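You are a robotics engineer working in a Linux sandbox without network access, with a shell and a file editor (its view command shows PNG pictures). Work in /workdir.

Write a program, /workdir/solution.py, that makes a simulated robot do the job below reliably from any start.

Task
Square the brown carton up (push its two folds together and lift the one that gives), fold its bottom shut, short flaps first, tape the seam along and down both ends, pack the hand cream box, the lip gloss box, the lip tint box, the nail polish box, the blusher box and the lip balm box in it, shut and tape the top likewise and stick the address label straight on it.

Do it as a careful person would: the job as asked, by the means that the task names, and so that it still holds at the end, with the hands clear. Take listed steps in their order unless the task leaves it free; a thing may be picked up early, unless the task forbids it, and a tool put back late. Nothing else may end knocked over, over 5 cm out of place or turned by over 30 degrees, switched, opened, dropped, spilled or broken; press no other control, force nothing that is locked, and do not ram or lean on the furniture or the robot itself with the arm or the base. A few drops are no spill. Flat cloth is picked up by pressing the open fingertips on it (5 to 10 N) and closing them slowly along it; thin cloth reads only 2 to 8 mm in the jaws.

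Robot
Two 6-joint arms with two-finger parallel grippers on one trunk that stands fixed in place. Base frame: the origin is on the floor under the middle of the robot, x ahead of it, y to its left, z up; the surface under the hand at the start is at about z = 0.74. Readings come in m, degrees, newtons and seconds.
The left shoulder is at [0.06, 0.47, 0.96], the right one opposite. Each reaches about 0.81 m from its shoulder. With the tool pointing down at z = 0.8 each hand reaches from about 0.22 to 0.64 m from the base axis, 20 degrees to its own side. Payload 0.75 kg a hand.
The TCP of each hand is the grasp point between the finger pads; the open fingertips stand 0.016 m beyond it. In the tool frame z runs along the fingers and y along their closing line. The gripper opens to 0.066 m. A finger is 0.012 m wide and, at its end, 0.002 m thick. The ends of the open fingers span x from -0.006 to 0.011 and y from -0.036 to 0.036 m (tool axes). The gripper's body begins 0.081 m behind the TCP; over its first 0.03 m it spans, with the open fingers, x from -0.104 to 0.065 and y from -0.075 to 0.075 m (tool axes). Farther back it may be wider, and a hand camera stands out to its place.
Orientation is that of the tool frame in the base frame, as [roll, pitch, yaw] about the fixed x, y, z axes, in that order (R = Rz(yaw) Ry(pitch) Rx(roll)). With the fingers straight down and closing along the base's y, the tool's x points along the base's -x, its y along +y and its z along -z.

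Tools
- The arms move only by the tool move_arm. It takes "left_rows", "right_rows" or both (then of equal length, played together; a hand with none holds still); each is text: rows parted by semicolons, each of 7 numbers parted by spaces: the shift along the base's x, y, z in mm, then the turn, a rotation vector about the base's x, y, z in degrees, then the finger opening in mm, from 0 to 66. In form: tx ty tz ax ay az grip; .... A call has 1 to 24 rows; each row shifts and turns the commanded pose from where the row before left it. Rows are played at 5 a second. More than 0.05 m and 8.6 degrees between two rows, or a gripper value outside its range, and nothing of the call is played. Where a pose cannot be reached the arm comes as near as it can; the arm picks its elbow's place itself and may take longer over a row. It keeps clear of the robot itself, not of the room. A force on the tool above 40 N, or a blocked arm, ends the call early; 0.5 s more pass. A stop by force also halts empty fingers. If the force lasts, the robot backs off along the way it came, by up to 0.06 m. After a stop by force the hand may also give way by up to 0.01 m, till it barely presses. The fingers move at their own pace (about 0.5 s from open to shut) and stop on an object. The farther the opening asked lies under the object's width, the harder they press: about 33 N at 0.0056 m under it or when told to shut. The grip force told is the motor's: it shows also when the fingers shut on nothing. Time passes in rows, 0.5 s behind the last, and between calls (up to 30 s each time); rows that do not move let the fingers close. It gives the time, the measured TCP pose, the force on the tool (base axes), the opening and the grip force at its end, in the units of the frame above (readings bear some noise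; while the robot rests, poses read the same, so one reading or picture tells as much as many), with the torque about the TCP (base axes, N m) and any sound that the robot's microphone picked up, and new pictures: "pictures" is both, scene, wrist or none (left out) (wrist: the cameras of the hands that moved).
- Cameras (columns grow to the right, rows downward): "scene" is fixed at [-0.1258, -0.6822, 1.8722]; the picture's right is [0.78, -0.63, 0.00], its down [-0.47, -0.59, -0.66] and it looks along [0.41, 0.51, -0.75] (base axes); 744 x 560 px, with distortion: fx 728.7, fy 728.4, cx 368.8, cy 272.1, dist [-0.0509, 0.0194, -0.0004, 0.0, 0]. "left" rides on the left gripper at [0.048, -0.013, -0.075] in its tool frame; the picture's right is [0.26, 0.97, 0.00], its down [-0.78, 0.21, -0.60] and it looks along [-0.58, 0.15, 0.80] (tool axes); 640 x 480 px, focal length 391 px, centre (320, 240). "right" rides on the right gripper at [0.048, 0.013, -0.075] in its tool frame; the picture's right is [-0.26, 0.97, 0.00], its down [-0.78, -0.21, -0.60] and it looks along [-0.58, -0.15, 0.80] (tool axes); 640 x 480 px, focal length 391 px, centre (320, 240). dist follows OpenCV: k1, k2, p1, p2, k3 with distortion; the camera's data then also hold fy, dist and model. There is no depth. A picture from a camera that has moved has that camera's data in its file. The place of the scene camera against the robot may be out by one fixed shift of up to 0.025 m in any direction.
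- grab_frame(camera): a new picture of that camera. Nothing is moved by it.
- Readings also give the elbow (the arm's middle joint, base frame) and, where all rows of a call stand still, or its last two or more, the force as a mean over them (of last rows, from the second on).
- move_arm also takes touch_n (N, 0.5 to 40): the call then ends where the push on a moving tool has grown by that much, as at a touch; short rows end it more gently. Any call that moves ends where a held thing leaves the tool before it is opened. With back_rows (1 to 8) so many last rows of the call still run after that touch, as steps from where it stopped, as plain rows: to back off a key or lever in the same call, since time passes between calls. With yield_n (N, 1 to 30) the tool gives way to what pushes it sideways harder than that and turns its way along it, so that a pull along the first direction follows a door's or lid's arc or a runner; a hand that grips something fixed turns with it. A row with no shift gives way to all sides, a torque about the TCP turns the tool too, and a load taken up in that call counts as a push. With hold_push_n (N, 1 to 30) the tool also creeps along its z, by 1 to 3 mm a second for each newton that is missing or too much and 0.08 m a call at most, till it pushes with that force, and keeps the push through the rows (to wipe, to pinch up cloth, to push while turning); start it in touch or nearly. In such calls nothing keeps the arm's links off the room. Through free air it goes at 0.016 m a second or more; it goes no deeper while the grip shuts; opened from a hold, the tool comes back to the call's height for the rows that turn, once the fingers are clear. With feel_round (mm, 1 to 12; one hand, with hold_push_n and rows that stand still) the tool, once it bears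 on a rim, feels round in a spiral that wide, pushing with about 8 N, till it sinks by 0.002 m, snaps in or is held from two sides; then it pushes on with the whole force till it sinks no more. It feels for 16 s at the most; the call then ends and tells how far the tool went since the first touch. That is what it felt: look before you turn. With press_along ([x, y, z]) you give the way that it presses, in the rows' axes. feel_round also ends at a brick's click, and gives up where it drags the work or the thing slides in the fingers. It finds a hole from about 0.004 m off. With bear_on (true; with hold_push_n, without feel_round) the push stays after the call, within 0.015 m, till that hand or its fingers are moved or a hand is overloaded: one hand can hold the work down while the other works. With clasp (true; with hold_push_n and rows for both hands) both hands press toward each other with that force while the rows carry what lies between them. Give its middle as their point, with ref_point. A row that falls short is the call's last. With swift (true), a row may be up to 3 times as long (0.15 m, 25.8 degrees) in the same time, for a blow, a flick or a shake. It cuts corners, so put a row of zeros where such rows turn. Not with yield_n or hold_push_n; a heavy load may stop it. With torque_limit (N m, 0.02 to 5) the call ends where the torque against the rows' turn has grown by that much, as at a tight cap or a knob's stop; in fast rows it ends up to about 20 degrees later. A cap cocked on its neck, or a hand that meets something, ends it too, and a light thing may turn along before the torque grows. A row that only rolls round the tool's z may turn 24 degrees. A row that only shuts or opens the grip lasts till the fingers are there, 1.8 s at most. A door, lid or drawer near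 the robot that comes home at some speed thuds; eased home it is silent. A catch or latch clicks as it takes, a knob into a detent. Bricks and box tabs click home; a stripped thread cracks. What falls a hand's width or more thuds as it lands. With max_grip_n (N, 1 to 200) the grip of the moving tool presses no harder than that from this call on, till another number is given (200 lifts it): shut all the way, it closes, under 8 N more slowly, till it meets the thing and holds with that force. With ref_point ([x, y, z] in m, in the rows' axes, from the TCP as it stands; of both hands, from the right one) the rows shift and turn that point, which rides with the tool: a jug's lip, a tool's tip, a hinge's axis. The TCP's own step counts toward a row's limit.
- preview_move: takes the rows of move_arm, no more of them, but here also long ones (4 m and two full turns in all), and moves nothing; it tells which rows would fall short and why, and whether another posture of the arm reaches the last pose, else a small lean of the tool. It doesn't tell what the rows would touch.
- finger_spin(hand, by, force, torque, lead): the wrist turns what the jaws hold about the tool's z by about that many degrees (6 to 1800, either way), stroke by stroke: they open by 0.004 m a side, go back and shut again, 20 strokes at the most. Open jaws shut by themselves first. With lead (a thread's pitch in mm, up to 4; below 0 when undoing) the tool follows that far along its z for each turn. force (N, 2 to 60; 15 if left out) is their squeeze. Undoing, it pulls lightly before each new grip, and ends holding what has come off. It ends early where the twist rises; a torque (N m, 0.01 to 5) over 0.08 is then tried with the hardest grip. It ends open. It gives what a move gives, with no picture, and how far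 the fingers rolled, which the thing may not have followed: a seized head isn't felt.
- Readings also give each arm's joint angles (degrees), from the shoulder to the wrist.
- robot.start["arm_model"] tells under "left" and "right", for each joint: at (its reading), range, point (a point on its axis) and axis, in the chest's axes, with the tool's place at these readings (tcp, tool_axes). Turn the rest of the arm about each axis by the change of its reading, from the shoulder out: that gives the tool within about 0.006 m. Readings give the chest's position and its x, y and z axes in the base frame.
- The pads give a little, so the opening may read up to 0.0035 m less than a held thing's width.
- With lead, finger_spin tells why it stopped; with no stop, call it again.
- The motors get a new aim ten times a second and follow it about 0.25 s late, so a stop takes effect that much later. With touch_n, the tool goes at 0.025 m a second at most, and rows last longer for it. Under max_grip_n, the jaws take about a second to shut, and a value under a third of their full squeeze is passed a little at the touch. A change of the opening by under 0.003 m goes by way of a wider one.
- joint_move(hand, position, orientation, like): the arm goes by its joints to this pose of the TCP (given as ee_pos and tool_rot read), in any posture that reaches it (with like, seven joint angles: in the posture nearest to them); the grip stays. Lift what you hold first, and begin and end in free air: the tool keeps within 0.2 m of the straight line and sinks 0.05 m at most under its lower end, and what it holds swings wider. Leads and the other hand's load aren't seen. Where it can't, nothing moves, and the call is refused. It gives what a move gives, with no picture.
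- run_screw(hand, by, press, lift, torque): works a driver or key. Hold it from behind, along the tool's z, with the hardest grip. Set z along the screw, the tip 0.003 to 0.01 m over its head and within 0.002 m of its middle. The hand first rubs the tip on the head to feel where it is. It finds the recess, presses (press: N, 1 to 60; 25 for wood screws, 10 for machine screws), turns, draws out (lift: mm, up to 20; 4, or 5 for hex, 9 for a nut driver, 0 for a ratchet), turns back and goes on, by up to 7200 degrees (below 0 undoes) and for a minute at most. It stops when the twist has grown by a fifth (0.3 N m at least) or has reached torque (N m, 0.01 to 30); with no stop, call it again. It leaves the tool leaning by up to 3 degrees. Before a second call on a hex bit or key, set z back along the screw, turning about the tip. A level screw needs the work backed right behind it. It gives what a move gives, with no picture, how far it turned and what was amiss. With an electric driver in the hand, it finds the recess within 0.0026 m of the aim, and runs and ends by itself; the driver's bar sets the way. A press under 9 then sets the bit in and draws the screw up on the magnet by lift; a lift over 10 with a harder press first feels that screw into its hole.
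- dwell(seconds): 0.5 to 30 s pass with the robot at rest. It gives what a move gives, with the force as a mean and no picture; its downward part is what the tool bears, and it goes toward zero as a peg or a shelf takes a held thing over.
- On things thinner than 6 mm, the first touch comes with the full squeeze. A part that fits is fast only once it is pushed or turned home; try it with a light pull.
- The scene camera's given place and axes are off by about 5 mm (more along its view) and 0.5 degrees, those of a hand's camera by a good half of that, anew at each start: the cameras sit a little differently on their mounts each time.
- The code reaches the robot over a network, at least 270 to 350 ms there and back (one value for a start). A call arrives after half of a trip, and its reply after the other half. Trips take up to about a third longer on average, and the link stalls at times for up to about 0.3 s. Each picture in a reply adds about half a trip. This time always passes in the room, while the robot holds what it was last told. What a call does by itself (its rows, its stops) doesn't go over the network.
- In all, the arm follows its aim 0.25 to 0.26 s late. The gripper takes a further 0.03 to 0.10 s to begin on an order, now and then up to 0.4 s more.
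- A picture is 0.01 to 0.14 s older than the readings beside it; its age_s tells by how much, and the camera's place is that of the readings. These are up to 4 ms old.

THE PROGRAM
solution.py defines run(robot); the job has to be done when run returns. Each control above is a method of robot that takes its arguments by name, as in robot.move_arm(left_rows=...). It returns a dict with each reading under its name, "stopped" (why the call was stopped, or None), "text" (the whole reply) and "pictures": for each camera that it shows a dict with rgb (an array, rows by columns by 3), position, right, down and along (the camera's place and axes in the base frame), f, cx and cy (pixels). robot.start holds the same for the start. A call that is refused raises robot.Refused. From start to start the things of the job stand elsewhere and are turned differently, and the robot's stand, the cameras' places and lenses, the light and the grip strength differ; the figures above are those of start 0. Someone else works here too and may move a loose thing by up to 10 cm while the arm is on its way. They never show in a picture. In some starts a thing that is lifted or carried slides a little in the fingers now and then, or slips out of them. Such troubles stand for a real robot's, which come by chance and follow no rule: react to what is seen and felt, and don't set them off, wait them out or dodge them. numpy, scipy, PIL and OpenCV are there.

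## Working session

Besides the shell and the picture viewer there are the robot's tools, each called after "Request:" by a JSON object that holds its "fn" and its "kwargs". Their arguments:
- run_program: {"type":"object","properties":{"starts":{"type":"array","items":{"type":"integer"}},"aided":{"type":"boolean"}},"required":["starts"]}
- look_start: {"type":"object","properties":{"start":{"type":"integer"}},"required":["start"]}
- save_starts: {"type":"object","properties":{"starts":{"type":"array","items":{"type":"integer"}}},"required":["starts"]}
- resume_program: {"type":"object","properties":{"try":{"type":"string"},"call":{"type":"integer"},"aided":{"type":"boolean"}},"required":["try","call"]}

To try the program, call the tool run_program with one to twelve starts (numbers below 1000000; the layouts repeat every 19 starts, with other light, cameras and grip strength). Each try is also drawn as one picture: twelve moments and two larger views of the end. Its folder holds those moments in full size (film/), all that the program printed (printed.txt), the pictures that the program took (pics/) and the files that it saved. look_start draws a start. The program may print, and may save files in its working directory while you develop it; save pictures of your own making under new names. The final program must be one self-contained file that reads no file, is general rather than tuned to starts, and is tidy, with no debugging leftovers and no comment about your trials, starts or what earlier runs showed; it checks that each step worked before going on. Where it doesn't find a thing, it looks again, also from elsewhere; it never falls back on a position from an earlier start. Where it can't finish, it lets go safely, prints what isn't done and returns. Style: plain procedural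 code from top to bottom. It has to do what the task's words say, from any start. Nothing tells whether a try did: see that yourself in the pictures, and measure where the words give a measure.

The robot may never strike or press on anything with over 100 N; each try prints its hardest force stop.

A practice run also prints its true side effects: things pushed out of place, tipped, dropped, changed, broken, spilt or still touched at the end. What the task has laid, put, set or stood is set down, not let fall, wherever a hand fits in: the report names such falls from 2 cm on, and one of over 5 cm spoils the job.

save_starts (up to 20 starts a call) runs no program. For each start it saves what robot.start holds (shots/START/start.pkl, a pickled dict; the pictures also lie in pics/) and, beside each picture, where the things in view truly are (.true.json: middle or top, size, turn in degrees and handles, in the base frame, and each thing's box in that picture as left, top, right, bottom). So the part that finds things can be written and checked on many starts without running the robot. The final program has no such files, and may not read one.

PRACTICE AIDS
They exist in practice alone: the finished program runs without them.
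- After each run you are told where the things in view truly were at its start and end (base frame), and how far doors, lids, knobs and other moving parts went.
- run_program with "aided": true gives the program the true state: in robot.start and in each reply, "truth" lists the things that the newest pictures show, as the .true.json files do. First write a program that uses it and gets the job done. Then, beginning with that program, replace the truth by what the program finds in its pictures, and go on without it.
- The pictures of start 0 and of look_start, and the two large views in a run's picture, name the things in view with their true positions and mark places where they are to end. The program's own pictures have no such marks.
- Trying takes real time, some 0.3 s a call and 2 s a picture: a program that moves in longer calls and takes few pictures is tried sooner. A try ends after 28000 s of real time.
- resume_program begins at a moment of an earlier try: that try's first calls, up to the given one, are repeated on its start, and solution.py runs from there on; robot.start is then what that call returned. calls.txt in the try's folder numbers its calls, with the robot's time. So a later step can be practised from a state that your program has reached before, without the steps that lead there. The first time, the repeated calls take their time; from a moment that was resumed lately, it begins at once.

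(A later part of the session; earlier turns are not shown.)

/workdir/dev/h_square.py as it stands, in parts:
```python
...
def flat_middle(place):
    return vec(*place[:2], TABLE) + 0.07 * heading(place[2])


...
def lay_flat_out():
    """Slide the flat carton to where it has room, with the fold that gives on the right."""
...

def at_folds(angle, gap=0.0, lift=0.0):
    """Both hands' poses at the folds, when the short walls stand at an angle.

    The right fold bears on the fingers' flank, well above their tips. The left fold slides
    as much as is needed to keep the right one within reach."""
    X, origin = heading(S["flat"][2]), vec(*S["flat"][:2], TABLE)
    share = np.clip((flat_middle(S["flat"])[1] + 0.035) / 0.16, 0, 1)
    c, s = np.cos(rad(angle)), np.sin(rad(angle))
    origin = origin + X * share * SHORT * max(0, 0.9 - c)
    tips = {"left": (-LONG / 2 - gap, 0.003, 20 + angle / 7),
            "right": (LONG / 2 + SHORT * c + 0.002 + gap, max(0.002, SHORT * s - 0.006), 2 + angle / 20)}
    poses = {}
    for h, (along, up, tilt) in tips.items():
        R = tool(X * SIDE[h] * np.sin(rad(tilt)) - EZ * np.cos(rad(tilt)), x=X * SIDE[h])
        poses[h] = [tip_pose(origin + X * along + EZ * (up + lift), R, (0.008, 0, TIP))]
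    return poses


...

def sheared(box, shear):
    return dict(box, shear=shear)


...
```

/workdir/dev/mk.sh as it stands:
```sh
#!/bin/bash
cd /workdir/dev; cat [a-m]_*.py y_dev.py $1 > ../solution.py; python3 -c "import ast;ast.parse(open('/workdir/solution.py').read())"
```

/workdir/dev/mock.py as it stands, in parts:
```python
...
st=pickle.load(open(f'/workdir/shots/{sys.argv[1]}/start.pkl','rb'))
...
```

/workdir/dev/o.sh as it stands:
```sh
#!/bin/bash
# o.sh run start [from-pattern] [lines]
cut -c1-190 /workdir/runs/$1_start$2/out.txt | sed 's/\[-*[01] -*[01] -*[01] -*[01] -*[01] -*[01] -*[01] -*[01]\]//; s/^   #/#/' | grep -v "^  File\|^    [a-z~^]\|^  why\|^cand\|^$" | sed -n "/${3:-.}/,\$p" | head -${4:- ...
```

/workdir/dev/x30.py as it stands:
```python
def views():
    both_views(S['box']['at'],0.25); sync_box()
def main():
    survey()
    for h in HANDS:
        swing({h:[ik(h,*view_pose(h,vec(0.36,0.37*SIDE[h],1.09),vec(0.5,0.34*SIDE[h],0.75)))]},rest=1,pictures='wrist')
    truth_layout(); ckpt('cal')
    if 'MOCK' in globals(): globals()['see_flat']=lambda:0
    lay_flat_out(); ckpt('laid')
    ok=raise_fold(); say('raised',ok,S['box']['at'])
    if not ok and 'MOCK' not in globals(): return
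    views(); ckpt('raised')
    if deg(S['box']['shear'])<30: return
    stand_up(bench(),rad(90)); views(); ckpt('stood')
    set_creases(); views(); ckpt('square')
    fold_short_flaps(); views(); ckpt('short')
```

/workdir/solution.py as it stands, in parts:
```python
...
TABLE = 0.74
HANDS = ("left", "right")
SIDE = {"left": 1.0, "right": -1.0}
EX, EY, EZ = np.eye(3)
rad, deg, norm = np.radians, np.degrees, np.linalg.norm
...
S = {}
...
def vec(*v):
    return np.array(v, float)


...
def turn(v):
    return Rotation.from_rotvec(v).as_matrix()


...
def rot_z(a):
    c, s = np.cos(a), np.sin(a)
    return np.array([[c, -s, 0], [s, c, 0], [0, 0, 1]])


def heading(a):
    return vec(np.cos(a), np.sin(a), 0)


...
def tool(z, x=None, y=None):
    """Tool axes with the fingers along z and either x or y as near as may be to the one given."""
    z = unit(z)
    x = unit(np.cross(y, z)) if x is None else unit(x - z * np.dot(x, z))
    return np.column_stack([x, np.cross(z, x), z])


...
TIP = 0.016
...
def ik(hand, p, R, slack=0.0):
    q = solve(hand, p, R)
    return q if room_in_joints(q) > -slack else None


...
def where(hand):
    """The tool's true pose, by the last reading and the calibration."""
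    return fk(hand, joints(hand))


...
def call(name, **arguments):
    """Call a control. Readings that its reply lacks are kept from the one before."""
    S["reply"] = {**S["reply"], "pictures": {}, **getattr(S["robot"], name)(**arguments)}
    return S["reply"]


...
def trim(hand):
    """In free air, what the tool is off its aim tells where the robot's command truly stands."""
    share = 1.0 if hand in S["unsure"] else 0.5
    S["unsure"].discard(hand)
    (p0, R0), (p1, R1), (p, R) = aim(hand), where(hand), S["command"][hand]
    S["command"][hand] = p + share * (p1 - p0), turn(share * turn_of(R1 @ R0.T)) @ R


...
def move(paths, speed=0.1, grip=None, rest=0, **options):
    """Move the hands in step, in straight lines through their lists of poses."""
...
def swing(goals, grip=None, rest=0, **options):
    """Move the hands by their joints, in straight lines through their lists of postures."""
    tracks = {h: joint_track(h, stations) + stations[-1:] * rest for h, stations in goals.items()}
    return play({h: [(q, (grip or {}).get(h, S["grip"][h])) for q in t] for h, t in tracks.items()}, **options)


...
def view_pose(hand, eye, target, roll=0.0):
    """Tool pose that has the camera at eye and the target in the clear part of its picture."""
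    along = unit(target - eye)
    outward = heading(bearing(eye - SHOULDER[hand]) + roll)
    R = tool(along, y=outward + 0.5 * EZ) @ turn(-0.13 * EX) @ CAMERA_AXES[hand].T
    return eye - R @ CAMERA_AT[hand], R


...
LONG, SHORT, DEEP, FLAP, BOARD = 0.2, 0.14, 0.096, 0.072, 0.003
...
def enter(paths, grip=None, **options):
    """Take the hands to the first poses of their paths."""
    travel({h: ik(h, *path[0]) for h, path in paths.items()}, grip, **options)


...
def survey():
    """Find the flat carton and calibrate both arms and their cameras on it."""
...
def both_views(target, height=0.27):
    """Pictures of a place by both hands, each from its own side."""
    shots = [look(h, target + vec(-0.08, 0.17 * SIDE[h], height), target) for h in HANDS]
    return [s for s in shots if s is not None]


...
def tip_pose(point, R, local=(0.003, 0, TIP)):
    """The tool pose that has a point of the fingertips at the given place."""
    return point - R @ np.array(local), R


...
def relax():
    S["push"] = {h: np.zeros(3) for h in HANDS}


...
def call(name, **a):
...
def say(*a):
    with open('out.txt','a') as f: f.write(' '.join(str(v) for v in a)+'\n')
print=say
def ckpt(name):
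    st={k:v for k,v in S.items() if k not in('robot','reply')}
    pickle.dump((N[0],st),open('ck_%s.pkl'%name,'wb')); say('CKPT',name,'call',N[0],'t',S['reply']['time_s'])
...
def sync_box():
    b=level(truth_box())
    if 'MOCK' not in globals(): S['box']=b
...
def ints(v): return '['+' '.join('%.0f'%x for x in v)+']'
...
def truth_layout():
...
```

```bash
cd /workdir/dev
python3 - <<'EOF'
s=open('h_square.py').read()
a=s.index('def at_folds'); b=s.index('def sheared')
new='''def fold_hands(height):
    """For each hand at its fold: its axes, the fingertip's corner that pushes, and that corner's height.

    The carton only opens if it is pushed near its hinges. The right one is off the table,
    so the right hand is rolled until one finger on the table holds the other at that height."""
    X, hands = heading(S["flat"][2]), {}
    for h, tilt, slew, rolls in (("left", 15, 0, [0]), ("right", 10, 10, np.arange(-20, 0, 0.2))):
        toward = X * SIDE[h]
        upright = tool(toward * np.sin(rad(tilt)) - EZ * np.cos(rad(tilt)), x=toward)
        toe = vec(0.0095, -0.013 * (h == "right"), TIP)
        options = [rot_z(rad(slew)) @ turn(toward * rad(roll)) @ upright for roll in rolls]
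        heights = [R[2] @ (toe - (-0.002, -toe[1], TIP)) for R in options]
        k = np.abs(np.array(heights) - height).argmin()
        hands[h] = options[k], toe, heights[k]
    return hands


def at_folds(hands, angle, gap=0.0, lift=0.0):
    """Both hands' poses at the folds, when the short walls stand at an angle.

    The left fold slides as much as is needed to keep the right one within reach."""
    X, origin = heading(S["flat"][2]), vec(*S["flat"][:2], TABLE)
    share = np.clip((flat_middle(S["flat"])[1] + 0.035) / 0.16, 0, 1)
    c, s = np.cos(rad(angle)), np.sin(rad(angle))
    origin = origin + X * share * SHORT * max(0, 0.9 - c) + lift * EZ
    places = {"left": -X * (LONG / 2 + gap), "right": X * (LONG / 2 + SHORT * c + gap) + EZ * SHORT * (s - np.sin(rad(2)))}
    return {h: [tip_pose(origin + places[h] + EZ * up, R, toe)] for h, (R, toe, up) in hands.items()}


def toes(hands):
    return {h: where(h)[0] + where(h)[1] @ toe for h, (_, toe, _) in hands.items()}


def raise_fold(height, strength):
    """Push the two folds together and lift the right one until the walls stand. False if they did not."""
    X, hands = heading(S["flat"][2]), fold_hands(height)
    enter(at_folds(hands, 2, 0.006, 0.05), {h: 0.022 for h in HANDS})
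    move(at_folds(hands, 2, 0.006, 0.015), 0.06, rest=1)
    for h in HANDS:
        trim(h)
    S["push"] = {h: -3 * EZ for h in HANDS}
    move(at_folds(hands, 2, 0.005, -0.001), 0.02, rest=1); say('floor',ints([1e4*(toes(hands)[h][2]-TABLE-hands[h][2]) for h in HANDS]))
    steps = ((2, 5), (2, 12), (7, 12), (7, strength), (13, strength - 1), (20, 11.5), (28, 10), (37, 8), (47, 6.5), (59, 5), (72, 4.5), (86, 4), (100, 4))
    for angle, force in steps:
        S["push"] = {"left": force * X - (3 + angle / 40) * EZ, "right": -force * X - (2 if angle == 2 else angle / 30) * EZ}
        held = move(at_folds(hands, angle), 0.03, rest=angle < 15); st()
        span = toes(hands)["right"] - toes(hands)["left"]
        if angle == 2:
            flat = span
        short_by = (flat - span) @ X - SHORT + np.sqrt(max(SHORT ** 2 - (span[2] - flat[2] + 0.005) ** 2, 0)) if angle < 50 else 0.0
        slack = norm(span - at_folds(hands, angle)["right"][0][0] + at_folds(hands, angle)["left"][0][0])
        say('   short',ints([short_by*1000]),'span',ints([1000*(span@X-LONG-SHORT*np.cos(rad(angle))),1000*(span[2]-SHORT*np.sin(rad(angle)))]))
        if (not held or short_by < -0.011 or span @ X < LONG + SHORT * np.cos(rad(angle)) - 0.035) and 'MOCK' not in globals():
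            for back in (angle / 2, 2):
                S["push"] = {"left": 5 * X - 3 * EZ, "right": -5 * X} if short_by < 0 else {h: 0 * X for h in HANDS}
                move(at_folds(hands, back, 0, 0.012 * (short_by >= 0)), 0.04); st()
            relax()
            move(at_folds(hands, 2, 0.008, 0.06), 0.06)
            return False
    call("dwell", seconds=3)
    for angle in (86, 72, 58):
        share = (angle - 50) / 50
        S["push"] = {"left": 2 * share * X - 2 * EZ, "right": -2 * share * X - 2 * share * EZ}
        move(at_folds(hands, angle), 0.05); st()
    left = toes(hands)["left"]
    relax()
    move(at_folds(hands, 50, 0.012, 0.003), 0.05); st()
    move(at_folds(hands, 50, 0.03, 0.05), 0.08); st()
    up = X * np.cos(rad(52)) + EZ * np.sin(rad(52))
    S["box"] = dict(at=vec(*left[:2], TABLE + BOARD) + X * (LONG / 2 + BOARD) + up * SHORT / 2,
                    R=rot_z(S["flat"][2]), shear=rad(52), flaps=np.zeros(8))
    return True


'''
open('h_square.py','w').write(s[:a]+new+s[b:])
s=open('x30.py').read()
s=s.replace("ok=raise_fold(); say('raised',ok,S['box']['at'])","ok=raise_fold(0.0073,15); say('raised',ok,ok and S['box']['at'])")
open('x30.py','w').write(s)
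EOF
cat > x34.py <<'EOF'
def main():
    survey()
    for h in HANDS:
        swing({h:[ik(h,*view_pose(h,vec(0.36,0.37*SIDE[h],1.09),vec(0.5,0.34*SIDE[h],0.75)))]},rest=1,pictures='wrist')
    truth_layout(); ckpt('cal')
    if 'MOCK' in globals(): globals()['see_flat']=lambda:0
    lay_flat_out(); ckpt('laid')
    ok=raise_fold(0.0073,15); say('raised',ok,ok and S['box']['at'])
    if ok: both_views(S['box']['at'],0.25); sync_box(); ckpt('raised')
EOF
./mk.sh x34.py && cat > /tmp/b.py <<'EOF'
import numpy as np
G={}; exec(open('/workdir/solution.py').read(),G)
G['S']['flat']=np.array([0.43,-0.02,-np.pi/2])
for h,(R,toe,up) in G['fold_hands'](0.0073).items():
    c=np.array([[x,s*0.013,0.016] for x in(-0.002,0.0095) for s in(-1,1)])
    print(h,up,((c-toe)@R.T*1000).round(1).tolist())
EOF
python3 /tmp/b.py; for s in 0 4 13; do timeout 100 python3 mock.py $s | cut -c1-200 | grep -v "^   #\|short" | tail -4; done
```

```text
left 0.0029764190186789886 [[13.0, 11.1, -3.0], [-13.0, 11.1, -3.0], [13.0, 0.0, 0.0], [-13.0, -0.0, 0.0]]
right 0.0019061849402464426 [[2.0, -11.2, -2.0], [27.6, -6.6, -1.9], [0.0, 0.0, 0.0], [25.6, 4.5, 0.1]]
raised True [0.4285 0.0112 0.7982]
CKPT raised call 45 t 113.0
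CKPT end call 45 t 113.0

raised True [0.3889 0.0385 0.7982]
CKPT raised call 44 t 112.1
CKPT end call 44 t 112.1

raised True [0.4087 0.0652 0.7982]
CKPT raised call 52 t 124.7
CKPT end call 52 t 124.7
```

```bash
cd /workdir/dev; sed -i 's/toe = vec(0.0095, -0.013 \* (h == "right"), TIP)/toe = vec(0.0095, 0.013 * (h == "right"), TIP)/' h_square.py; ./mk.sh x34.py; python3 /tmp/b.py; for s in 0 1 4 6 12 13; do timeout 100 python3 mock.py $s | cut -c1-200 | grep -v "^   #\|short" | tail -4 | head -1; done
```

```text
left 0.0029764190186789886 [[13.0, 11.1, -3.0], [-13.0, 11.1, -3.0], [13.0, 0.0, 0.0], [-13.0, -0.0, 0.0]]
right 0.007271650537601176 [[-22.7, -15.5, -7.3], [2.4, -11.1, -2.0], [-25.1, -4.4, -5.3], [0.0, 0.0, 0.0]]
raised True [0.4285 0.0112 0.7982]
raised True [0.4485 0.0192 0.7982]
raised True [0.3889 0.0385 0.7982]
raised True [0.3888 0.0788 0.7982]
raised True [0.4286 0.0571 0.7982]
raised True [0.4087 0.0652 0.7982]
```

Request:
{"fn": "run_program", "kwargs": {"starts": [0,1,4,6,12,13], "aided": true}}

```text
start 0: the program ran to its end; ended at 166 s after 47 calls; force stops 0; side effects: none; picture: runs/051_start0/film.png
truly, at the start (base frame, m): brown carton middle [0.471, 0.068, 0.742], turned -121.0 degrees; hand cream box middle [0.606, 0.33, 0.762], turned -92.0 degrees; lip gloss box middle [0.608, 0.405, 0.758], turned -92.0 degrees; lip tint box middle [0.464, 0.259, 0.759], turned -92.0 degrees; nail polish box middle [0.604, 0.255, 0.762], turned -92.0 degrees; blusher box middle [0.466, 0.334, 0.757], turned -92.0 degrees; lip balm box middle [0.468, 0.409, 0.758], turned -92.0 degrees; address label middle [0.429, -0.448, 0.82], turned -85.0 degrees; brown carton back bottom flap middle [0.328, -0.009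, 0.751], turned to 0.0 degrees (shut 90.0, open 0.0); brown carton back wall middle [0.399, -0.052, 0.751], turned to 178.0 degrees (shut 90.0, open 0.0); brown carton right bottom flap middle [0.315, -0.037, 0.744], turned to -0.0 degrees (shut 90.0, open 0.0); brown carton right wall middle [0.384, -0.078, 0.744], turned to 2.0 degrees (shut 90.0, open 0.0); brown carton front bottom flap middle [0.399, 0.111, 0.742], turned to 0.0 degrees (shut 90.0, open 0.0); brown carton back top flap middle [0.471, -0.095, 0.751], turned to 0.0 degrees (shut 90.0, open 0.0); brown carton left bottom flap middle [0.418, 0.135, 0.748], turned to 0.0 degrees (shut 90.0, open 0.0); brown carton right top flap middle [0.453, -0.119, 0.744], turned to -0.0 degrees (shut 90.0, open 0.0)
truly, at the end (base frame, m): brown carton middle [0.439, 0.056, 0.742], turned -93.0 degrees; hand cream box middle [0.606, 0.33, 0.762], turned -92.0 degrees; brown carton inside top [0.397, 0.058, 0.813], turned -93.0 degrees; lip gloss box middle [0.608, 0.405, 0.758], turned -92.0 degrees; lip tint box middle [0.464, 0.259, 0.759], turned -92.0 degrees; nail polish box middle [0.604, 0.255, 0.762], turned -92.0 degrees; blusher box middle [0.466, 0.334, 0.757], turned -92.0 degrees; lip balm box middle [0.468, 0.409, 0.758], turned -92.0 degrees; address label middle [0.429, -0.448, 0.82], turned -85.0 degrees; brown carton back bottom flap middle [0.35, -0.048, 0.834], turned to 0.0 degrees (shut 90.0, open 0.0); brown carton back wall middle [0.434, -0.052, 0.834], turned to 140.8 degrees (shut 90.0, open 0.0); brown carton left bottom flap middle [0.361, 0.106, 0.789], turned to 0.4 degrees (shut 90.0, open 0.0); brown carton left wall middle [0.441, 0.103, 0.789], turned to 39.2 degrees (shut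 90.0, open 0.0); brown carton back top flap middle [0.518, -0.056, 0.834], turned to 0.5 degrees (shut 90.0, open 0.0); brown carton left top flap middle [0.521, 0.099, 0.789], turned to 0.0 degrees (shut 90.0, open 0.0); brown carton right top flap middle [0.512, -0.103, 0.786], turned to -0.1 degrees (shut 90.0, open 0.0)
truly, parts that move: brown carton back bottom flap turns from 90 (shut) to 0 (open) degrees: 0 at the start, 0 to 0 on the way, 0 at the end; brown carton back wall turns from 90 (shut) to 0 (open) degrees: 178 at the start, 94 to 178 on the way, 140.8 at the end; brown carton right bottom flap turns from 90 (shut) to 0 (open) degrees: -0 at the start, -0 to -0 on the way, -0 at the end; brown carton right wall turns from 90 (shut) to 0 (open) degrees: 2 at the start, 2 to 86 on the way, 39.2 at the end; brown carton front bottom flap turns from 90 (shut) to 0 (open) degrees: 0 at the start, 0 to 0 on the way, -0 at the end; brown carton back top flap turns from 90 (shut) to 0 (open) degrees: 0 at the start, 0 to 0.6 on the way, 0.5 at the end; brown carton left bottom flap turns from 90 (shut) to 0 (open) degrees: 0 at the start, 0 to 0.4 on the way, 0.4 at the end; brown carton right top flap turns from 90 (shut) to 0 (open) degrees: -0 at the start, -0.1 to -0 on the way, -0.1 at the end

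start 1: the program ran to its end; ended at 164 s after 47 calls; force stops 0; side effects: none; picture: runs/051_start1/film.png
truly, at the start (base frame, m): brown carton middle [0.473, 0.07, 0.742], turned -108.0 degrees; hand cream box middle [0.636, 0.324, 0.762], turned -95.0 degrees; brown carton inside top [0.433, 0.083, 0.813], turned -108.0 degrees; lip gloss box middle [0.643, 0.399, 0.758], turned -95.0 degrees; lip tint box middle [0.49, 0.261, 0.759], turned -95.0 degrees; nail polish box middle [0.63, 0.249, 0.762], turned -95.0 degrees; blusher box middle [0.497, 0.336, 0.757], turned -95.0 degrees; lip balm box middle [0.503, 0.411, 0.758], turned -95.0 degrees; address label middle [0.475, -0.433, 0.82], turned -105.0 degrees; brown carton back bottom flap middle [0.35, -0.037, 0.751], turned to 0.0 degrees (shut 90.0, open 0.0); brown carton right bottom flap middle [0.345, -0.067, 0.744], turned to -0.0 degrees (shut 90.0, open 0.0); brown carton back wall middle [0.43, -0.063, 0.751], turned to 178.0 degrees (shut 90.0, open 0.0); brown carton right wall middle [0.421, -0.092, 0.744], turned to 2.0 degrees (shut 90.0, open 0.0); brown carton front bottom flap middle [0.393, 0.096, 0.742], turned to 0.0 degrees (shut 90.0, open 0.0); brown carton left bottom flap middle [0.406, 0.123, 0.748], turned to 0.0 degrees (shut 90.0, open 0.0); white goods tray middle [0.566, 0.33, 0.746], turned -95.0 degrees
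truly, at the end (base frame, m): brown carton middle [0.454, 0.067, 0.742], turned -90.0 degrees; hand cream box middle [0.636, 0.324, 0.762], turned -95.0 degrees; brown carton inside top [0.412, 0.067, 0.813], turned -90.0 degrees; lip gloss box middle [0.643, 0.399, 0.758], turned -95.0 degrees; lip tint box middle [0.49, 0.261, 0.759], turned -95.0 degrees; nail polish box middle [0.63, 0.249, 0.762], turned -95.0 degrees; blusher box middle [0.497, 0.336, 0.757], turned -95.0 degrees; lip balm box middle [0.503, 0.411, 0.758], turned -95.0 degrees; address label middle [0.475, -0.433, 0.82], turned -105.0 degrees; brown carton back bottom flap middle [0.371, -0.046, 0.828], turned to 0.0 degrees (shut 90.0, open 0.0); brown carton back wall middle [0.455, -0.046, 0.828], turned to 143.8 degrees (shut 90.0, open 0.0); brown carton left bottom flap middle [0.374, 0.111, 0.787], turned to 0.0 degrees (shut 90.0, open 0.0); brown carton left wall middle [0.454, 0.111, 0.787], turned to 36.2 degrees (shut 90.0, open 0.0); brown carton right bottom flap middle [0.375, -0.091, 0.783], turned to -0.0 degrees (shut 90.0, open 0.0); brown carton right wall middle [0.455, -0.091, 0.784], turned to 36.2 degrees (shut 90.0, open 0.0); brown carton back top flap middle [0.539, -0.046, 0.828], turned to 0.0 degrees (shut 90.0, open 0.0)
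truly, parts that move: brown carton back bottom flap turns from 90 (shut) to 0 (open) degrees: 0 at the start, 0 to 0 on the way, 0 at the end; brown carton right bottom flap turns from 90 (shut) to 0 (open) degrees: -0 at the start, -0 to -0 on the way, -0 at the end; brown carton back wall turns from 90 (shut) to 0 (open) degrees: 178 at the start, 98.7 to 178 on the way, 143.8 at the end; brown carton right wall turns from 90 (shut) to 0 (open) degrees: 2 at the start, 2 to 81.3 on the way, 36.2 at the end; brown carton front bottom flap turns from 90 (shut) to 0 (open) degrees: 0 at the start, 0 to 0.1 on the way, 0.1 at the end; brown carton left bottom flap turns from 90 (shut) to 0 (open) degrees: 0 at the start, 0 to 0 on the way, 0 at the end; brown carton back top flap turns from 90 (shut) to 0 (open) degrees: 0 at the start, 0 to 0 on the way, 0 at the end; brown carton left wall turns from 90 (shut) to 0 (open) degrees: 2 at the start, 2 to 81.3 on the way, 36.2 at the end

start 4: the program ran to its end; ended at 140 s after 37 calls; force stops 1, the hardest at 40 N; side effects: none; picture: runs/051_start4/film.png
truly, at the start (base frame, m): brown carton middle [0.468, 0.092, 0.742], turned -93.0 degrees; hand cream box middle [0.473, 0.352, 0.762], turned 89.0 degrees; brown carton inside top [0.426, 0.094, 0.813], turned -93.0 degrees; lip gloss box middle [0.471, 0.277, 0.758], turned 89.0 degrees; lip tint box middle [0.615, 0.423, 0.759], turned 89.0 degrees; nail polish box middle [0.475, 0.427, 0.762], turned 89.0 degrees; blusher box middle [0.613, 0.348, 0.757], turned 89.0 degrees; lip balm box middle [0.611, 0.273, 0.758], turned 89.0 degrees; address label middle [0.415, -0.383, 0.82], turned -87.0 degrees; brown carton back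 bottom flap middle [0.378, -0.044, 0.751], turned to 0.0 degrees (shut 90.0, open 0.0); brown carton right bottom flap middle [0.381, -0.074, 0.744], turned to -0.0 degrees (shut 90.0, open 0.0); brown carton back wall middle [0.462, -0.047, 0.751], turned to 178.0 degrees (shut 90.0, open 0.0); brown carton right wall middle [0.461, -0.078, 0.744], turned to 2.0 degrees (shut 90.0, open 0.0); brown carton front bottom flap middle [0.384, 0.096, 0.742], turned to 0.0 degrees (shut 90.0, open 0.0); white goods tray middle [0.543, 0.35, 0.746], turned 89.0 degrees; brown carton left bottom flap middle [0.39, 0.126, 0.748], turned to 0.0 degrees (shut 90.0, open 0.0)
truly, at the end (base frame, m): brown carton middle [0.383, 0.106, 0.742], turned -81.0 degrees; hand cream box middle [0.473, 0.352, 0.762], turned 89.0 degrees; brown carton inside top [0.341, 0.1, 0.813], turned -81.0 degrees; lip gloss box middle [0.471, 0.277, 0.758], turned 89.0 degrees; lip tint box middle [0.615, 0.423, 0.759], turned 89.0 degrees; nail polish box middle [0.475, 0.427, 0.762], turned 89.0 degrees; blusher box middle [0.613, 0.348, 0.757], turned 89.0 degrees; lip balm box middle [0.611, 0.273, 0.758], turned 89.0 degrees; address label middle [0.415, -0.383, 0.82], turned -87.0 degrees; brown carton left wall middle [0.378, 0.138, 0.761], turned to 12.9 degrees (shut 90.0, open 0.0); brown carton right wall middle [0.408, -0.061, 0.757], turned to 12.9 degrees (shut 90.0, open 0.0); red tape gun middle [0.442, -0.241, 0.774], turned 3.0 degrees; brown carton right bottom flap middle [0.329, -0.072, 0.757], turned to 0.0 degrees (shut 90.0, open 0.0); brown carton left bottom flap middle [0.299, 0.126, 0.761], turned to 0.0 degrees (shut 90.0, open 0.0); brown carton back wall middle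 [0.403, -0.029, 0.777], turned to 167.1 degrees (shut 90.0, open 0.0); brown carton left top flap middle [0.457, 0.15, 0.761], turned to 0.0 degrees (shut 90.0, open 0.0)
truly, parts that move: brown carton back bottom flap turns from 90 (shut) to 0 (open) degrees: 0 at the start, 0 to 0 on the way, 0 at the end; brown carton right bottom flap turns from 90 (shut) to 0 (open) degrees: -0 at the start, -0 to -0 on the way, 0 at the end; brown carton back wall turns from 90 (shut) to 0 (open) degrees: 178 at the start, 145 to 178 on the way, 167.1 at the end; brown carton right wall turns from 90 (shut) to 0 (open) degrees: 2 at the start, 2 to 35 on the way, 12.9 at the end; brown carton front bottom flap turns from 90 (shut) to 0 (open) degrees: 0 at the start, 0 to 0.1 on the way, 0.1 at the end; brown carton left bottom flap turns from 90 (shut) to 0 (open) degrees: 0 at the start, 0 to 0 on the way, 0 at the end; brown carton left wall turns from 90 (shut) to 0 (open) degrees: 2 at the start, 2 to 35 on the way, 12.9 at the end; brown carton left top flap turns from 90 (shut) to 0 (open) degrees: 0 at the start, 0 to 0 on the way, 0 at the end

start 6: the program ran to its end; ended at 141 s after 39 calls; force stops 1, the hardest at 40 N; side effects: none; picture: runs/051_start6/film.png
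truly, at the start (base frame, m): brown carton middle [0.393, 0.153, 0.742], turned -88.0 degrees; hand cream box middle [0.533, 0.43, 0.762], turned -89.0 degrees; brown carton inside top [0.351, 0.152, 0.813], turned -88.0 degrees; lip gloss box middle [0.531, 0.505, 0.758], turned -89.0 degrees; lip tint box middle [0.394, 0.352, 0.759], turned -89.0 degrees; nail polish box middle [0.534, 0.355, 0.762], turned -89.0 degrees; blusher box middle [0.393, 0.427, 0.757], turned -89.0 degrees; lip balm box middle [0.391, 0.502, 0.758], turned -89.0 degrees; address label middle [0.393, -0.34, 0.82], turned -80.0 degrees; brown carton back bottom flap middle [0.314, 0.01, 0.751], turned to 0.0 degrees (shut 90.0, open 0.0); brown carton back wall middle [0.398, 0.013, 0.751], turned to 178.0 degrees (shut 90.0, open 0.0); brown carton front bottom flap middle [0.309, 0.15, 0.742], turned to 0.0 degrees (shut 90.0, open 0.0); brown carton left bottom flap middle [0.312, 0.181, 0.748], turned to 0.0 degrees (shut 90.0, open 0.0); brown carton left wall middle [0.392, 0.183, 0.748], turned to 2.0 degrees (shut 90.0, open 0.0); brown carton back top flap middle [0.481, 0.016, 0.751], turned to 0.0 degrees (shut 90.0, open 0.0); white goods tray middle [0.463, 0.429, 0.746], turned -89.0 degrees
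truly, at the end (base frame, m): brown carton middle [0.391, 0.15, 0.742], turned -90.0 degrees; hand cream box middle [0.533, 0.43, 0.762], turned -89.0 degrees; brown carton inside top [0.349, 0.15, 0.813], turned -90.0 degrees; lip gloss box middle [0.531, 0.505, 0.758], turned -89.0 degrees; lip tint box middle [0.394, 0.352, 0.759], turned -89.0 degrees; nail polish box middle [0.534, 0.355, 0.762], turned -89.0 degrees; blusher box middle [0.393, 0.427, 0.757], turned -89.0 degrees; lip balm box middle [0.391, 0.502, 0.758], turned -89.0 degrees; address label middle [0.393, -0.34, 0.82], turned -80.0 degrees; brown carton back wall middle [0.391, 0.015, 0.782], turned to 164.8 degrees (shut 90.0, open 0.0); brown carton left wall middle [0.391, 0.183, 0.764], turned to 15.2 degrees (shut 90.0, open 0.0); brown carton right bottom flap middle [0.311, -0.017, 0.76], turned to -0.1 degrees (shut 90.0, open 0.0); red tape gun middle [0.405, -0.196, 0.774], turned 10.0 degrees; brown carton back bottom flap middle [0.307, 0.016, 0.782], turned to 0.5 degrees (shut 90.0, open 0.0); brown carton left bottom flap middle [0.312, 0.184, 0.764], turned to 0.0 degrees (shut 90.0, open 0.0); brown carton left top flap middle [0.471, 0.183, 0.764], turned to 0.4 degrees (shut 90.0, open 0.0)
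truly, parts that move: brown carton back bottom flap turns from 90 (shut) to 0 (open) degrees: 0 at the start, 0 to 0.5 on the way, 0.5 at the end; brown carton back wall turns from 90 (shut) to 0 (open) degrees: 178 at the start, 118.6 to 178 on the way, 164.8 at the end; brown carton front bottom flap turns from 90 (shut) to 0 (open) degrees: 0 at the start, 0 to 0.1 on the way, 0.1 at the end; brown carton left bottom flap turns from 90 (shut) to 0 (open) degrees: 0 at the start, 0 to 0 on the way, 0 at the end; brown carton left wall turns from 90 (shut) to 0 (open) degrees: 2 at the start, 2 to 61.4 on the way, 15.2 at the end; brown carton back top flap turns from 90 (shut) to 0 (open) degrees: 0 at the start, 0 to 0 on the way, 0 at the end; brown carton front top flap turns from 90 (shut) to 0 (open) degrees: 0 at the start, 0 to 0.1 on the way, 0.1 at the end; brown carton left top flap turns from 90 (shut) to 0 (open) degrees: 0 at the start, 0 to 0.4 on the way, 0.4 at the end

start 12: the program ran to its end; ended at 134 s after 37 calls; force stops 0; side effects: none; picture: runs/051_start12/film.png
truly, at the start (base frame, m): hand cream box middle [0.442, 0.437, 0.762], turned 79.0 degrees; brown carton inside top [0.464, 0.153, 0.813], turned -89.0 degrees; lip gloss box middle [0.428, 0.364, 0.758], turned 79.0 degrees; lip tint box middle [0.594, 0.484, 0.759], turned 79.0 degrees; nail polish box middle [0.457, 0.511, 0.762], turned 79.0 degrees; blusher box middle [0.58, 0.41, 0.757], turned 79.0 degrees; lip balm box middle [0.565, 0.336, 0.758], turned 79.0 degrees; address label middle [0.46, -0.359, 0.82], turned -88.0 degrees; brown carton back bottom flap middle [0.425, 0.012, 0.751], turned to 0.0 degrees (shut 90.0, open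 0.0); brown carton back wall middle [0.509, 0.014, 0.751], turned to 178.0 degrees (shut 90.0, open 0.0); brown carton front bottom flap middle [0.422, 0.152, 0.742], turned to 0.0 degrees (shut 90.0, open 0.0); brown carton left bottom flap middle [0.425, 0.183, 0.748], turned to 0.0 degrees (shut 90.0, open 0.0); brown carton left wall middle [0.505, 0.184, 0.748], turned to 2.0 degrees (shut 90.0, open 0.0); brown carton back top flap middle [0.593, 0.016, 0.751], turned to 0.0 degrees (shut 90.0, open 0.0); red tape gun middle [0.492, -0.218, 0.774], turned 2.0 degrees; brown carton front top flap middle [0.59, 0.156, 0.742], turned to 0.0 degrees (shut 90.0, open 0.0)
truly, at the end (base frame, m): brown carton middle [0.435, 0.135, 0.742], turned -89.0 degrees; hand cream box middle [0.442, 0.437, 0.762], turned 79.0 degrees; brown carton inside top [0.393, 0.135, 0.813], turned -89.0 degrees; lip gloss box middle [0.428, 0.364, 0.758], turned 79.0 degrees; lip tint box middle [0.594, 0.484, 0.759], turned 79.0 degrees; nail polish box middle [0.457, 0.511, 0.762], turned 79.0 degrees; blusher box middle [0.58, 0.41, 0.757], turned 79.0 degrees; lip balm box middle [0.565, 0.336, 0.758], turned 79.0 degrees; address label middle [0.46, -0.359, 0.82], turned -88.0 degrees; brown carton left wall middle [0.434, 0.166, 0.754], turned to 7.2 degrees (shut 90.0, open 0.0); brown carton right wall middle [0.436, -0.035, 0.75], turned to 7.2 degrees (shut 90.0, open 0.0); brown carton left bottom flap middle [0.354, 0.165, 0.754], turned to 0.0 degrees (shut 90.0, open 0.0); brown carton right bottom flap middle [0.356, -0.035, 0.75], turned to -0.1 degrees (shut 90.0, open 0.0); red tape gun middle [0.492, -0.218, 0.774], turned 2.0 degrees; brown carton left top flap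 middle [0.514, 0.167, 0.754], turned to 0.4 degrees (shut 90.0, open 0.0); brown carton back wall middle [0.436, -0.004, 0.763], turned to 172.8 degrees (shut 90.0, open 0.0)
truly, parts that move: brown carton back bottom flap turns from 90 (shut) to 0 (open) degrees: 0 at the start, 0 to 0.5 on the way, 0.5 at the end; brown carton back wall turns from 90 (shut) to 0 (open) degrees: 178 at the start, 144.3 to 178 on the way, 172.8 at the end; brown carton front bottom flap turns from 90 (shut) to 0 (open) degrees: 0 at the start, 0 to 0.1 on the way, 0.1 at the end; brown carton left bottom flap turns from 90 (shut) to 0 (open) degrees: 0 at the start, 0 to 0 on the way, 0 at the end; brown carton left wall turns from 90 (shut) to 0 (open) degrees: 2 at the start, 2 to 35.7 on the way, 7.2 at the end; brown carton back top flap turns from 90 (shut) to 0 (open) degrees: 0 at the start, 0 to 0 on the way, 0 at the end; brown carton front top flap turns from 90 (shut) to 0 (open) degrees: 0 at the start, 0 to 0 on the way, 0 at the end; brown carton left top flap turns from 90 (shut) to 0 (open) degrees: 0 at the start, 0 to 0.4 on the way, 0.4 at the end

start 13: the program ran to its end; ended at 194 s after 57 calls; force stops 0; side effects: none; picture: runs/051_start13/film.png
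truly, at the start (base frame, m): hand cream box middle [0.467, 0.409, 0.762], turned -76.0 degrees; brown carton inside top [0.465, 0.088, 0.813], turned -175.0 degrees; lip gloss box middle [0.449, 0.482, 0.758], turned -76.0 degrees; lip tint box middle [0.349, 0.303, 0.759], turned -76.0 degrees; nail polish box middle [0.485, 0.336, 0.762], turned -76.0 degrees; blusher box middle [0.331, 0.376, 0.757], turned -76.0 degrees; lip balm box middle [0.313, 0.448, 0.758], turned -76.0 degrees; address label middle [0.383, -0.331, 0.82], turned -90.0 degrees; brown carton back top flap middle [0.338, -0.05, 0.751], turned to 0.0 degrees (shut 90.0, open 0.0); brown carton back wall middle [0.33, 0.033, 0.751], turned to 178.0 degrees (shut 90.0, open 0.0); brown carton right top flap middle [0.308, -0.049, 0.744], turned to -0.0 degrees (shut 90.0, open 0.0); brown carton front top flap middle [0.477, -0.037, 0.742], turned to 0.0 degrees (shut 90.0, open 0.0); brown carton back bottom flap middle [0.322, 0.116, 0.751], turned to 0.0 degrees (shut 90.0, open 0.0); brown carton left top flap middle [0.507, -0.031, 0.748], turned to 0.0 degrees (shut 90.0, open 0.0); red tape gun middle [0.419, -0.191, 0.774], turned 0.0 degrees; brown carton left wall middle [0.499, 0.049, 0.748], turned to 2.0 degrees (shut 90.0, open 0.0)
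truly, at the end (base frame, m): brown carton middle [0.462, 0.123, 0.742], turned -92.0 degrees; hand cream box middle [0.461, 0.416, 0.762], turned -77.0 degrees; brown carton inside top [0.42, 0.125, 0.813], turned -92.0 degrees; lip gloss box middle [0.444, 0.489, 0.758], turned -77.0 degrees; lip tint box middle [0.342, 0.311, 0.759], turned -76.0 degrees; nail polish box middle [0.478, 0.343, 0.762], turned -77.0 degrees; blusher box middle [0.325, 0.384, 0.757], turned -76.0 degrees; lip balm box middle [0.307, 0.457, 0.758], turned -76.0 degrees; address label middle [0.383, -0.331, 0.82], turned -90.0 degrees; brown carton back bottom flap middle [0.374, 0.011, 0.825], turned to 0.0 degrees (shut 90.0, open 0.0); brown carton back wall middle [0.458, 0.008, 0.825], turned to 145.7 degrees (shut 90.0, open 0.0); brown carton left bottom flap middle [0.383, 0.169, 0.785], turned to 0.3 degrees (shut 90.0, open 0.0); brown carton right bottom flap middle [0.377, -0.033, 0.782], turned to -0.0 degrees (shut 90.0, open 0.0); brown carton left wall middle [0.463, 0.167, 0.785], turned to 34.3 degrees (shut 90.0, open 0.0); brown carton right wall middle [0.457, -0.036, 0.782], turned to 34.3 degrees (shut 90.0, open 0.0); brown carton back top flap middle [0.542, 0.005, 0.824], turned to 0.4 degrees (shut 90.0, open 0.0)
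truly, parts that move: brown carton back top flap turns from 90 (shut) to 0 (open) degrees: 0 at the start, 0 to 0.6 on the way, 0.4 at the end; brown carton back wall turns from 90 (shut) to 0 (open) degrees: 178 at the start, 101.8 to 178 on the way, 145.7 at the end; brown carton right top flap turns from 90 (shut) to 0 (open) degrees: -0 at the start, -0.1 to -0 on the way, -0 at the end; brown carton front top flap turns from 90 (shut) to 0 (open) degrees: 0 at the start, 0 to 1 on the way, 1 at the end; brown carton back bottom flap turns from 90 (shut) to 0 (open) degrees: 0 at the start, 0 to 0 on the way, 0 at the end; brown carton left top flap turns from 90 (shut) to 0 (open) degrees: 0 at the start, 0 to 0 on the way, -0 at the end; brown carton left wall turns from 90 (shut) to 0 (open) degrees: 2 at the start, 2 to 78.2 on the way, 34.3 at the end; brown carton front bottom flap turns from 90 (shut) to 0 (open) degrees: 0 at the start, -0.1 to 0.4 on the way, 0.4 at the end
```

```bash
cd /workdir/dev; for s in 0 1 4 6 12 13; do echo == $s; ./o.sh 051 $s 'CKPT laid' | awk '/short/{printf "%s\n",$0;next} /^#/{printf "%s ",$0; if(0)print "";next}{print}' | sed 's/ Yz-*0//; s/  */ /g' | cut -c1-170 | (if [ $s = 0 ]; then cat; else grep -v "sh[3-8][0-9] .*short"; fi); done
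```

```text
== 0
CKPT laid call 23 t 110.0
floor [8 -10]
#27 l[2 3 1] r[-4 3 -1] box [431 -5 746] X-92/-0 sh2 short [-0] span [0 -2]
#28 l[2 2 1] r[-3 3 -1] box [432 -6 746] X-92/-0 sh2 short [-0] span [-0 -2]
#29 l[2 1 1] r[-5 1 -6] box [432 -6 750] X-92/0 sh5 short [0] span [-0 -7]
#30 l[2 1 1] r[-5 2 -5] box [432 -7 750] X-92/-0 sh5 short [1] span [-1 -7]
#31 l[2 1 1] r[-4 1 -6] box [432 -6 757] X-92/-0 sh11 short [0] span [0 -7]
#32 l[2 1 1] r[-2 -1 -4] box [433 -4 766] X-92/-0 sh18 short [-1] span [2 -6]
#33 l[2 1 1] r[-1 -0 -2] box [434 -1 775] X-92/-0 sh27 short [-1] span [2 -4]
#34 l[2 3 1] r[-2 1 -1] box [434 5 786] X-92/-0 sh36 short [-2] span [2 -3]
#35 l[3 6 1] r[-2 3 -2] box [434 12 795] X-92/-0 sh46 short [-3] span [3 -3]
#36 l[3 8 1] r[-4 5 2] box [434 22 805] X-92/0 sh58 short [0] span [4 1]
#37 l[5 11 1] r[-5 4 -0] box [434 32 811] X-93/0 sh70 short [0] span [7 -1]
#38 l[6 16 1] r[3 -9 -2] box [440 36 813] X-91/-0 sh78 short [0] span [26 -4]
#39 l[18 27 1] r[19 -25 2] box [454 39 813] X-91/-0 sh86 short [0] span [53 -0]
#41 l[18 21 1] r[5 -5 -2] box [446 40 813] X-94/-0 sh78 #42 l[12 10 1] r[-1 0 -3] box [440 29 809] X-94/-0 Yz-0 sh69 #43 l[9 5 1] r[0 -1 -2] box [438 16 802] X-93/-0 Yz-0
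#47 box [437 2 788] X-93/-0 sh39 CKPT raised call 47 t 165.8
CKPT end call 47 t 165.8
== 1
CKPT laid call 23 t 109.4
floor [-8 -10]
#27 l[1 1 -0] r[-4 2 -0] box [451 14 746] X-91/-1 sh2 short [-0] span [-1 -1]
#28 l[1 0 -0] r[-5 1 -0] box [451 13 746] X-91/-1 sh2 short [-0] span [-1 -1]
#29 l[1 -0 -0] r[-5 0 -7] box [451 13 749] X-91/-0 sh4 short [0] span [-0 -7]
#30 l[1 -1 -0] r[-5 -0 -6] box [450 12 749] X-91/-0 sh4 short [0] span [-0 -7]
#31 l[1 -1 -0] r[-4 -1 -7] box [451 13 756] X-91/-0 sh10 short [0] span [0 -8]
#32 l[1 -1 -0] r[-3 -2 -5] box [451 15 765] X-91/-0 sh18 short [-0] span [1 -6]
#33 l[1 -1 -0] r[-1 -2 -2] box [453 19 775] X-91/-0 sh27 short [-1] span [1 -3]
#41 l[16 18 -0] r[9 -9 -3] box [466 46 812] X-92/-0 sh76 #42 l[9 7 -0] r[2 -0 -2] box [460 39 810] X-92/-0 Yz-0 sh70 #43 l[4 0 -0] r[3 -2 -0] box [458 28 803] X-90/-0 Yz0
#47 box [456 14 785] X-90/-0 sh36 CKPT raised call 47 t 163.6
CKPT end call 47 t 163.6
== 4
CKPT laid call 22 t 108.4
floor [5 -5]
#26 l[0 6 1] r[-5 3 -0] box [393 41 746] X-81/-0 sh2 short [-0] span [3 -2]
#27 l[1 5 1] r[-5 4 -1] box [393 42 746] X-82/-0 sh2 short [-0] span [0 -2]
#28 l[1 4 0] r[-6 2 -7] box [392 41 749] X-82/-0 sh4 short [0] span [0 -9]
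#29 l[1 3 0] r[-6 2 -7] box [393 40 749] X-82/-0 sh4 short [0] span [0 -8]
#30 l[1 3 0] r[-5 1 -6] box [393 41 757] X-81/-0 sh11 short [0] span [1 -7]
#31 l[1 2 0] r[-3 -0 -5] box [393 42 765] X-81/-0 sh18 short [-0] span [2 -6]
#32 l[1 3 0] r[-2 -0 -4] box [393 46 774] X-81/-0 sh26 short [-1] span [3 -5]
[34] stopped in row 4 (left hand): the force on the tool passed its limit at 40 N (the readings are from after the stop); the commanded pose is now the measured one
#35 l[3 0 1] r[3 4 9] box [398 45 776] X-80/-0 sh28 #36 l[4 2 0] r[3 2 6] box [400 39 750] X-80/-0 Yz0 sh5 raised False False
CKPT end call 37 t 140.0
== 6
CKPT laid call 22 t 107.6
floor [-2 -3]
#26 l[-0 4 0] r[-1 -0 1] box [394 94 747] X-89/0 sh2 short [-0] span [4 -0]
#27 l[0 1 -0] r[-2 0 0] box [394 94 746] X-89/-0 sh2 short [-0] span [1 -0]
#28 l[0 -2 -0] r[-3 -2 -8] box [393 92 748] X-89/-0 sh3 short [1] span [1 -9]
#29 l[0 -2 0] r[-3 -2 -7] box [394 92 748] X-89/-0 sh4 short [1] span [0 -8]
#30 l[0 -2 -0] r[-4 -4 -8] box [393 93 755] X-89/-0 sh9 short [0] span [2 -9]
#31 l[1 -3 -0] r[-1 -6 -7] box [395 94 764] X-89/-0 sh17 short [-0] span [3 -8]
#32 l[1 -1 -0] r[0 -4 -4] box [395 97 774] X-89/0 sh25 short [-1] span [4 -5]
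[36] stopped in row 4 (left hand): the force on the tool passed its limit at 40 N (the readings are from after the stop); the commanded pose is now the measured one
#37 l[4 -2 5] r[1 4 12] box [395 83 773] X-90/-0 sh24 #38 l[3 -3 6] r[0 5 12] box [395 76 769] X-90/-10 Yz0 sh16 raised False False
CKPT end call 39 t 141.3
== 12
CKPT laid call 22 t 103.2
floor [3 -11]
#26 l[1 6 0] r[-6 7 0] box [430 72 747] X-91/0 sh2 short [-0] span [-1 -1]
#27 l[3 4 0] r[-5 7 1] box [431 71 747] X-91/0 sh2 short [-0] span [-2 -0]
#28 l[2 3 0] r[-5 4 -5] box [431 70 750] X-91/0 sh4 short [0] span [-2 -6]
#29 l[2 2 0] r[-5 5 -4] box [431 69 750] X-91/-0 sh5 short [0] span [-2 -5]
#30 l[2 1 0] r[-5 2 -6] box [431 69 756] X-91/-0 sh10 short [0] span [-1 -7]
#31 l[2 1 0] r[-2 0 -6] box [432 70 764] X-90/1 sh15 short [-1] span [1 -8]
#32 l[2 2 0] r[-4 2 -3] box [432 74 775] X-90/0 sh26 short [-1] span [0 -4]
#35 l[3 -0 1] r[-0 3 4] box [433 73 774] X-90/0 sh25 #36 l[2 -1 1] r[1 2 3] box [434 67 751] X-90/-2 Yz0 sh5 raised False False
CKPT end call 37 t 133.9
== 13
CKPT laid call 32 t 137.9
floor [1 9]
#36 l[1 3 0] r[-7 4 0] box [456 87 746] X-93/0 sh2 short [-0] span [-1 -0]
#37 l[1 2 0] r[-6 4 0] box [456 86 746] X-93/0 sh2 short [-0] span [-2 -1]
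#38 l[1 -0 0] r[-7 2 -7] box [456 85 749] X-93/0 sh4 short [0] span [-1 -8]
#39 l[1 -0 0] r[-6 2 -6] box [456 85 749] X-93/-0 sh4 short [0] span [-2 -7]
#40 l[1 -1 0] r[-6 -0 -7] box [456 85 755] X-93/-0 sh10 short [-0] span [-0 -9]
#41 l[1 -1 0] r[-3 -1 -6] box [458 86 765] X-92/0 sh17 short [-0] span [0 -7]
#42 l[1 1 0] r[-3 0 -3] box [458 90 775] X-92/-0 sh26 short [-1] span [1 -4]
#50 l[13 14 -0] r[8 -10 -3] box [470 63 812] X-92/-0 sh76 #51 l[-1 -4 0] r[3 -3 1] box [462 65 811] X-90/0 Yz-0 sh73 #52 l[-5 -10 0] r[5 -4 4] box [462 69 805] X-90/-0 Yz
#57 box [461 64 784] X-92/0 sh34 CKPT raised call 57 t 193.6
CKPT end call 57 t 193.6
```

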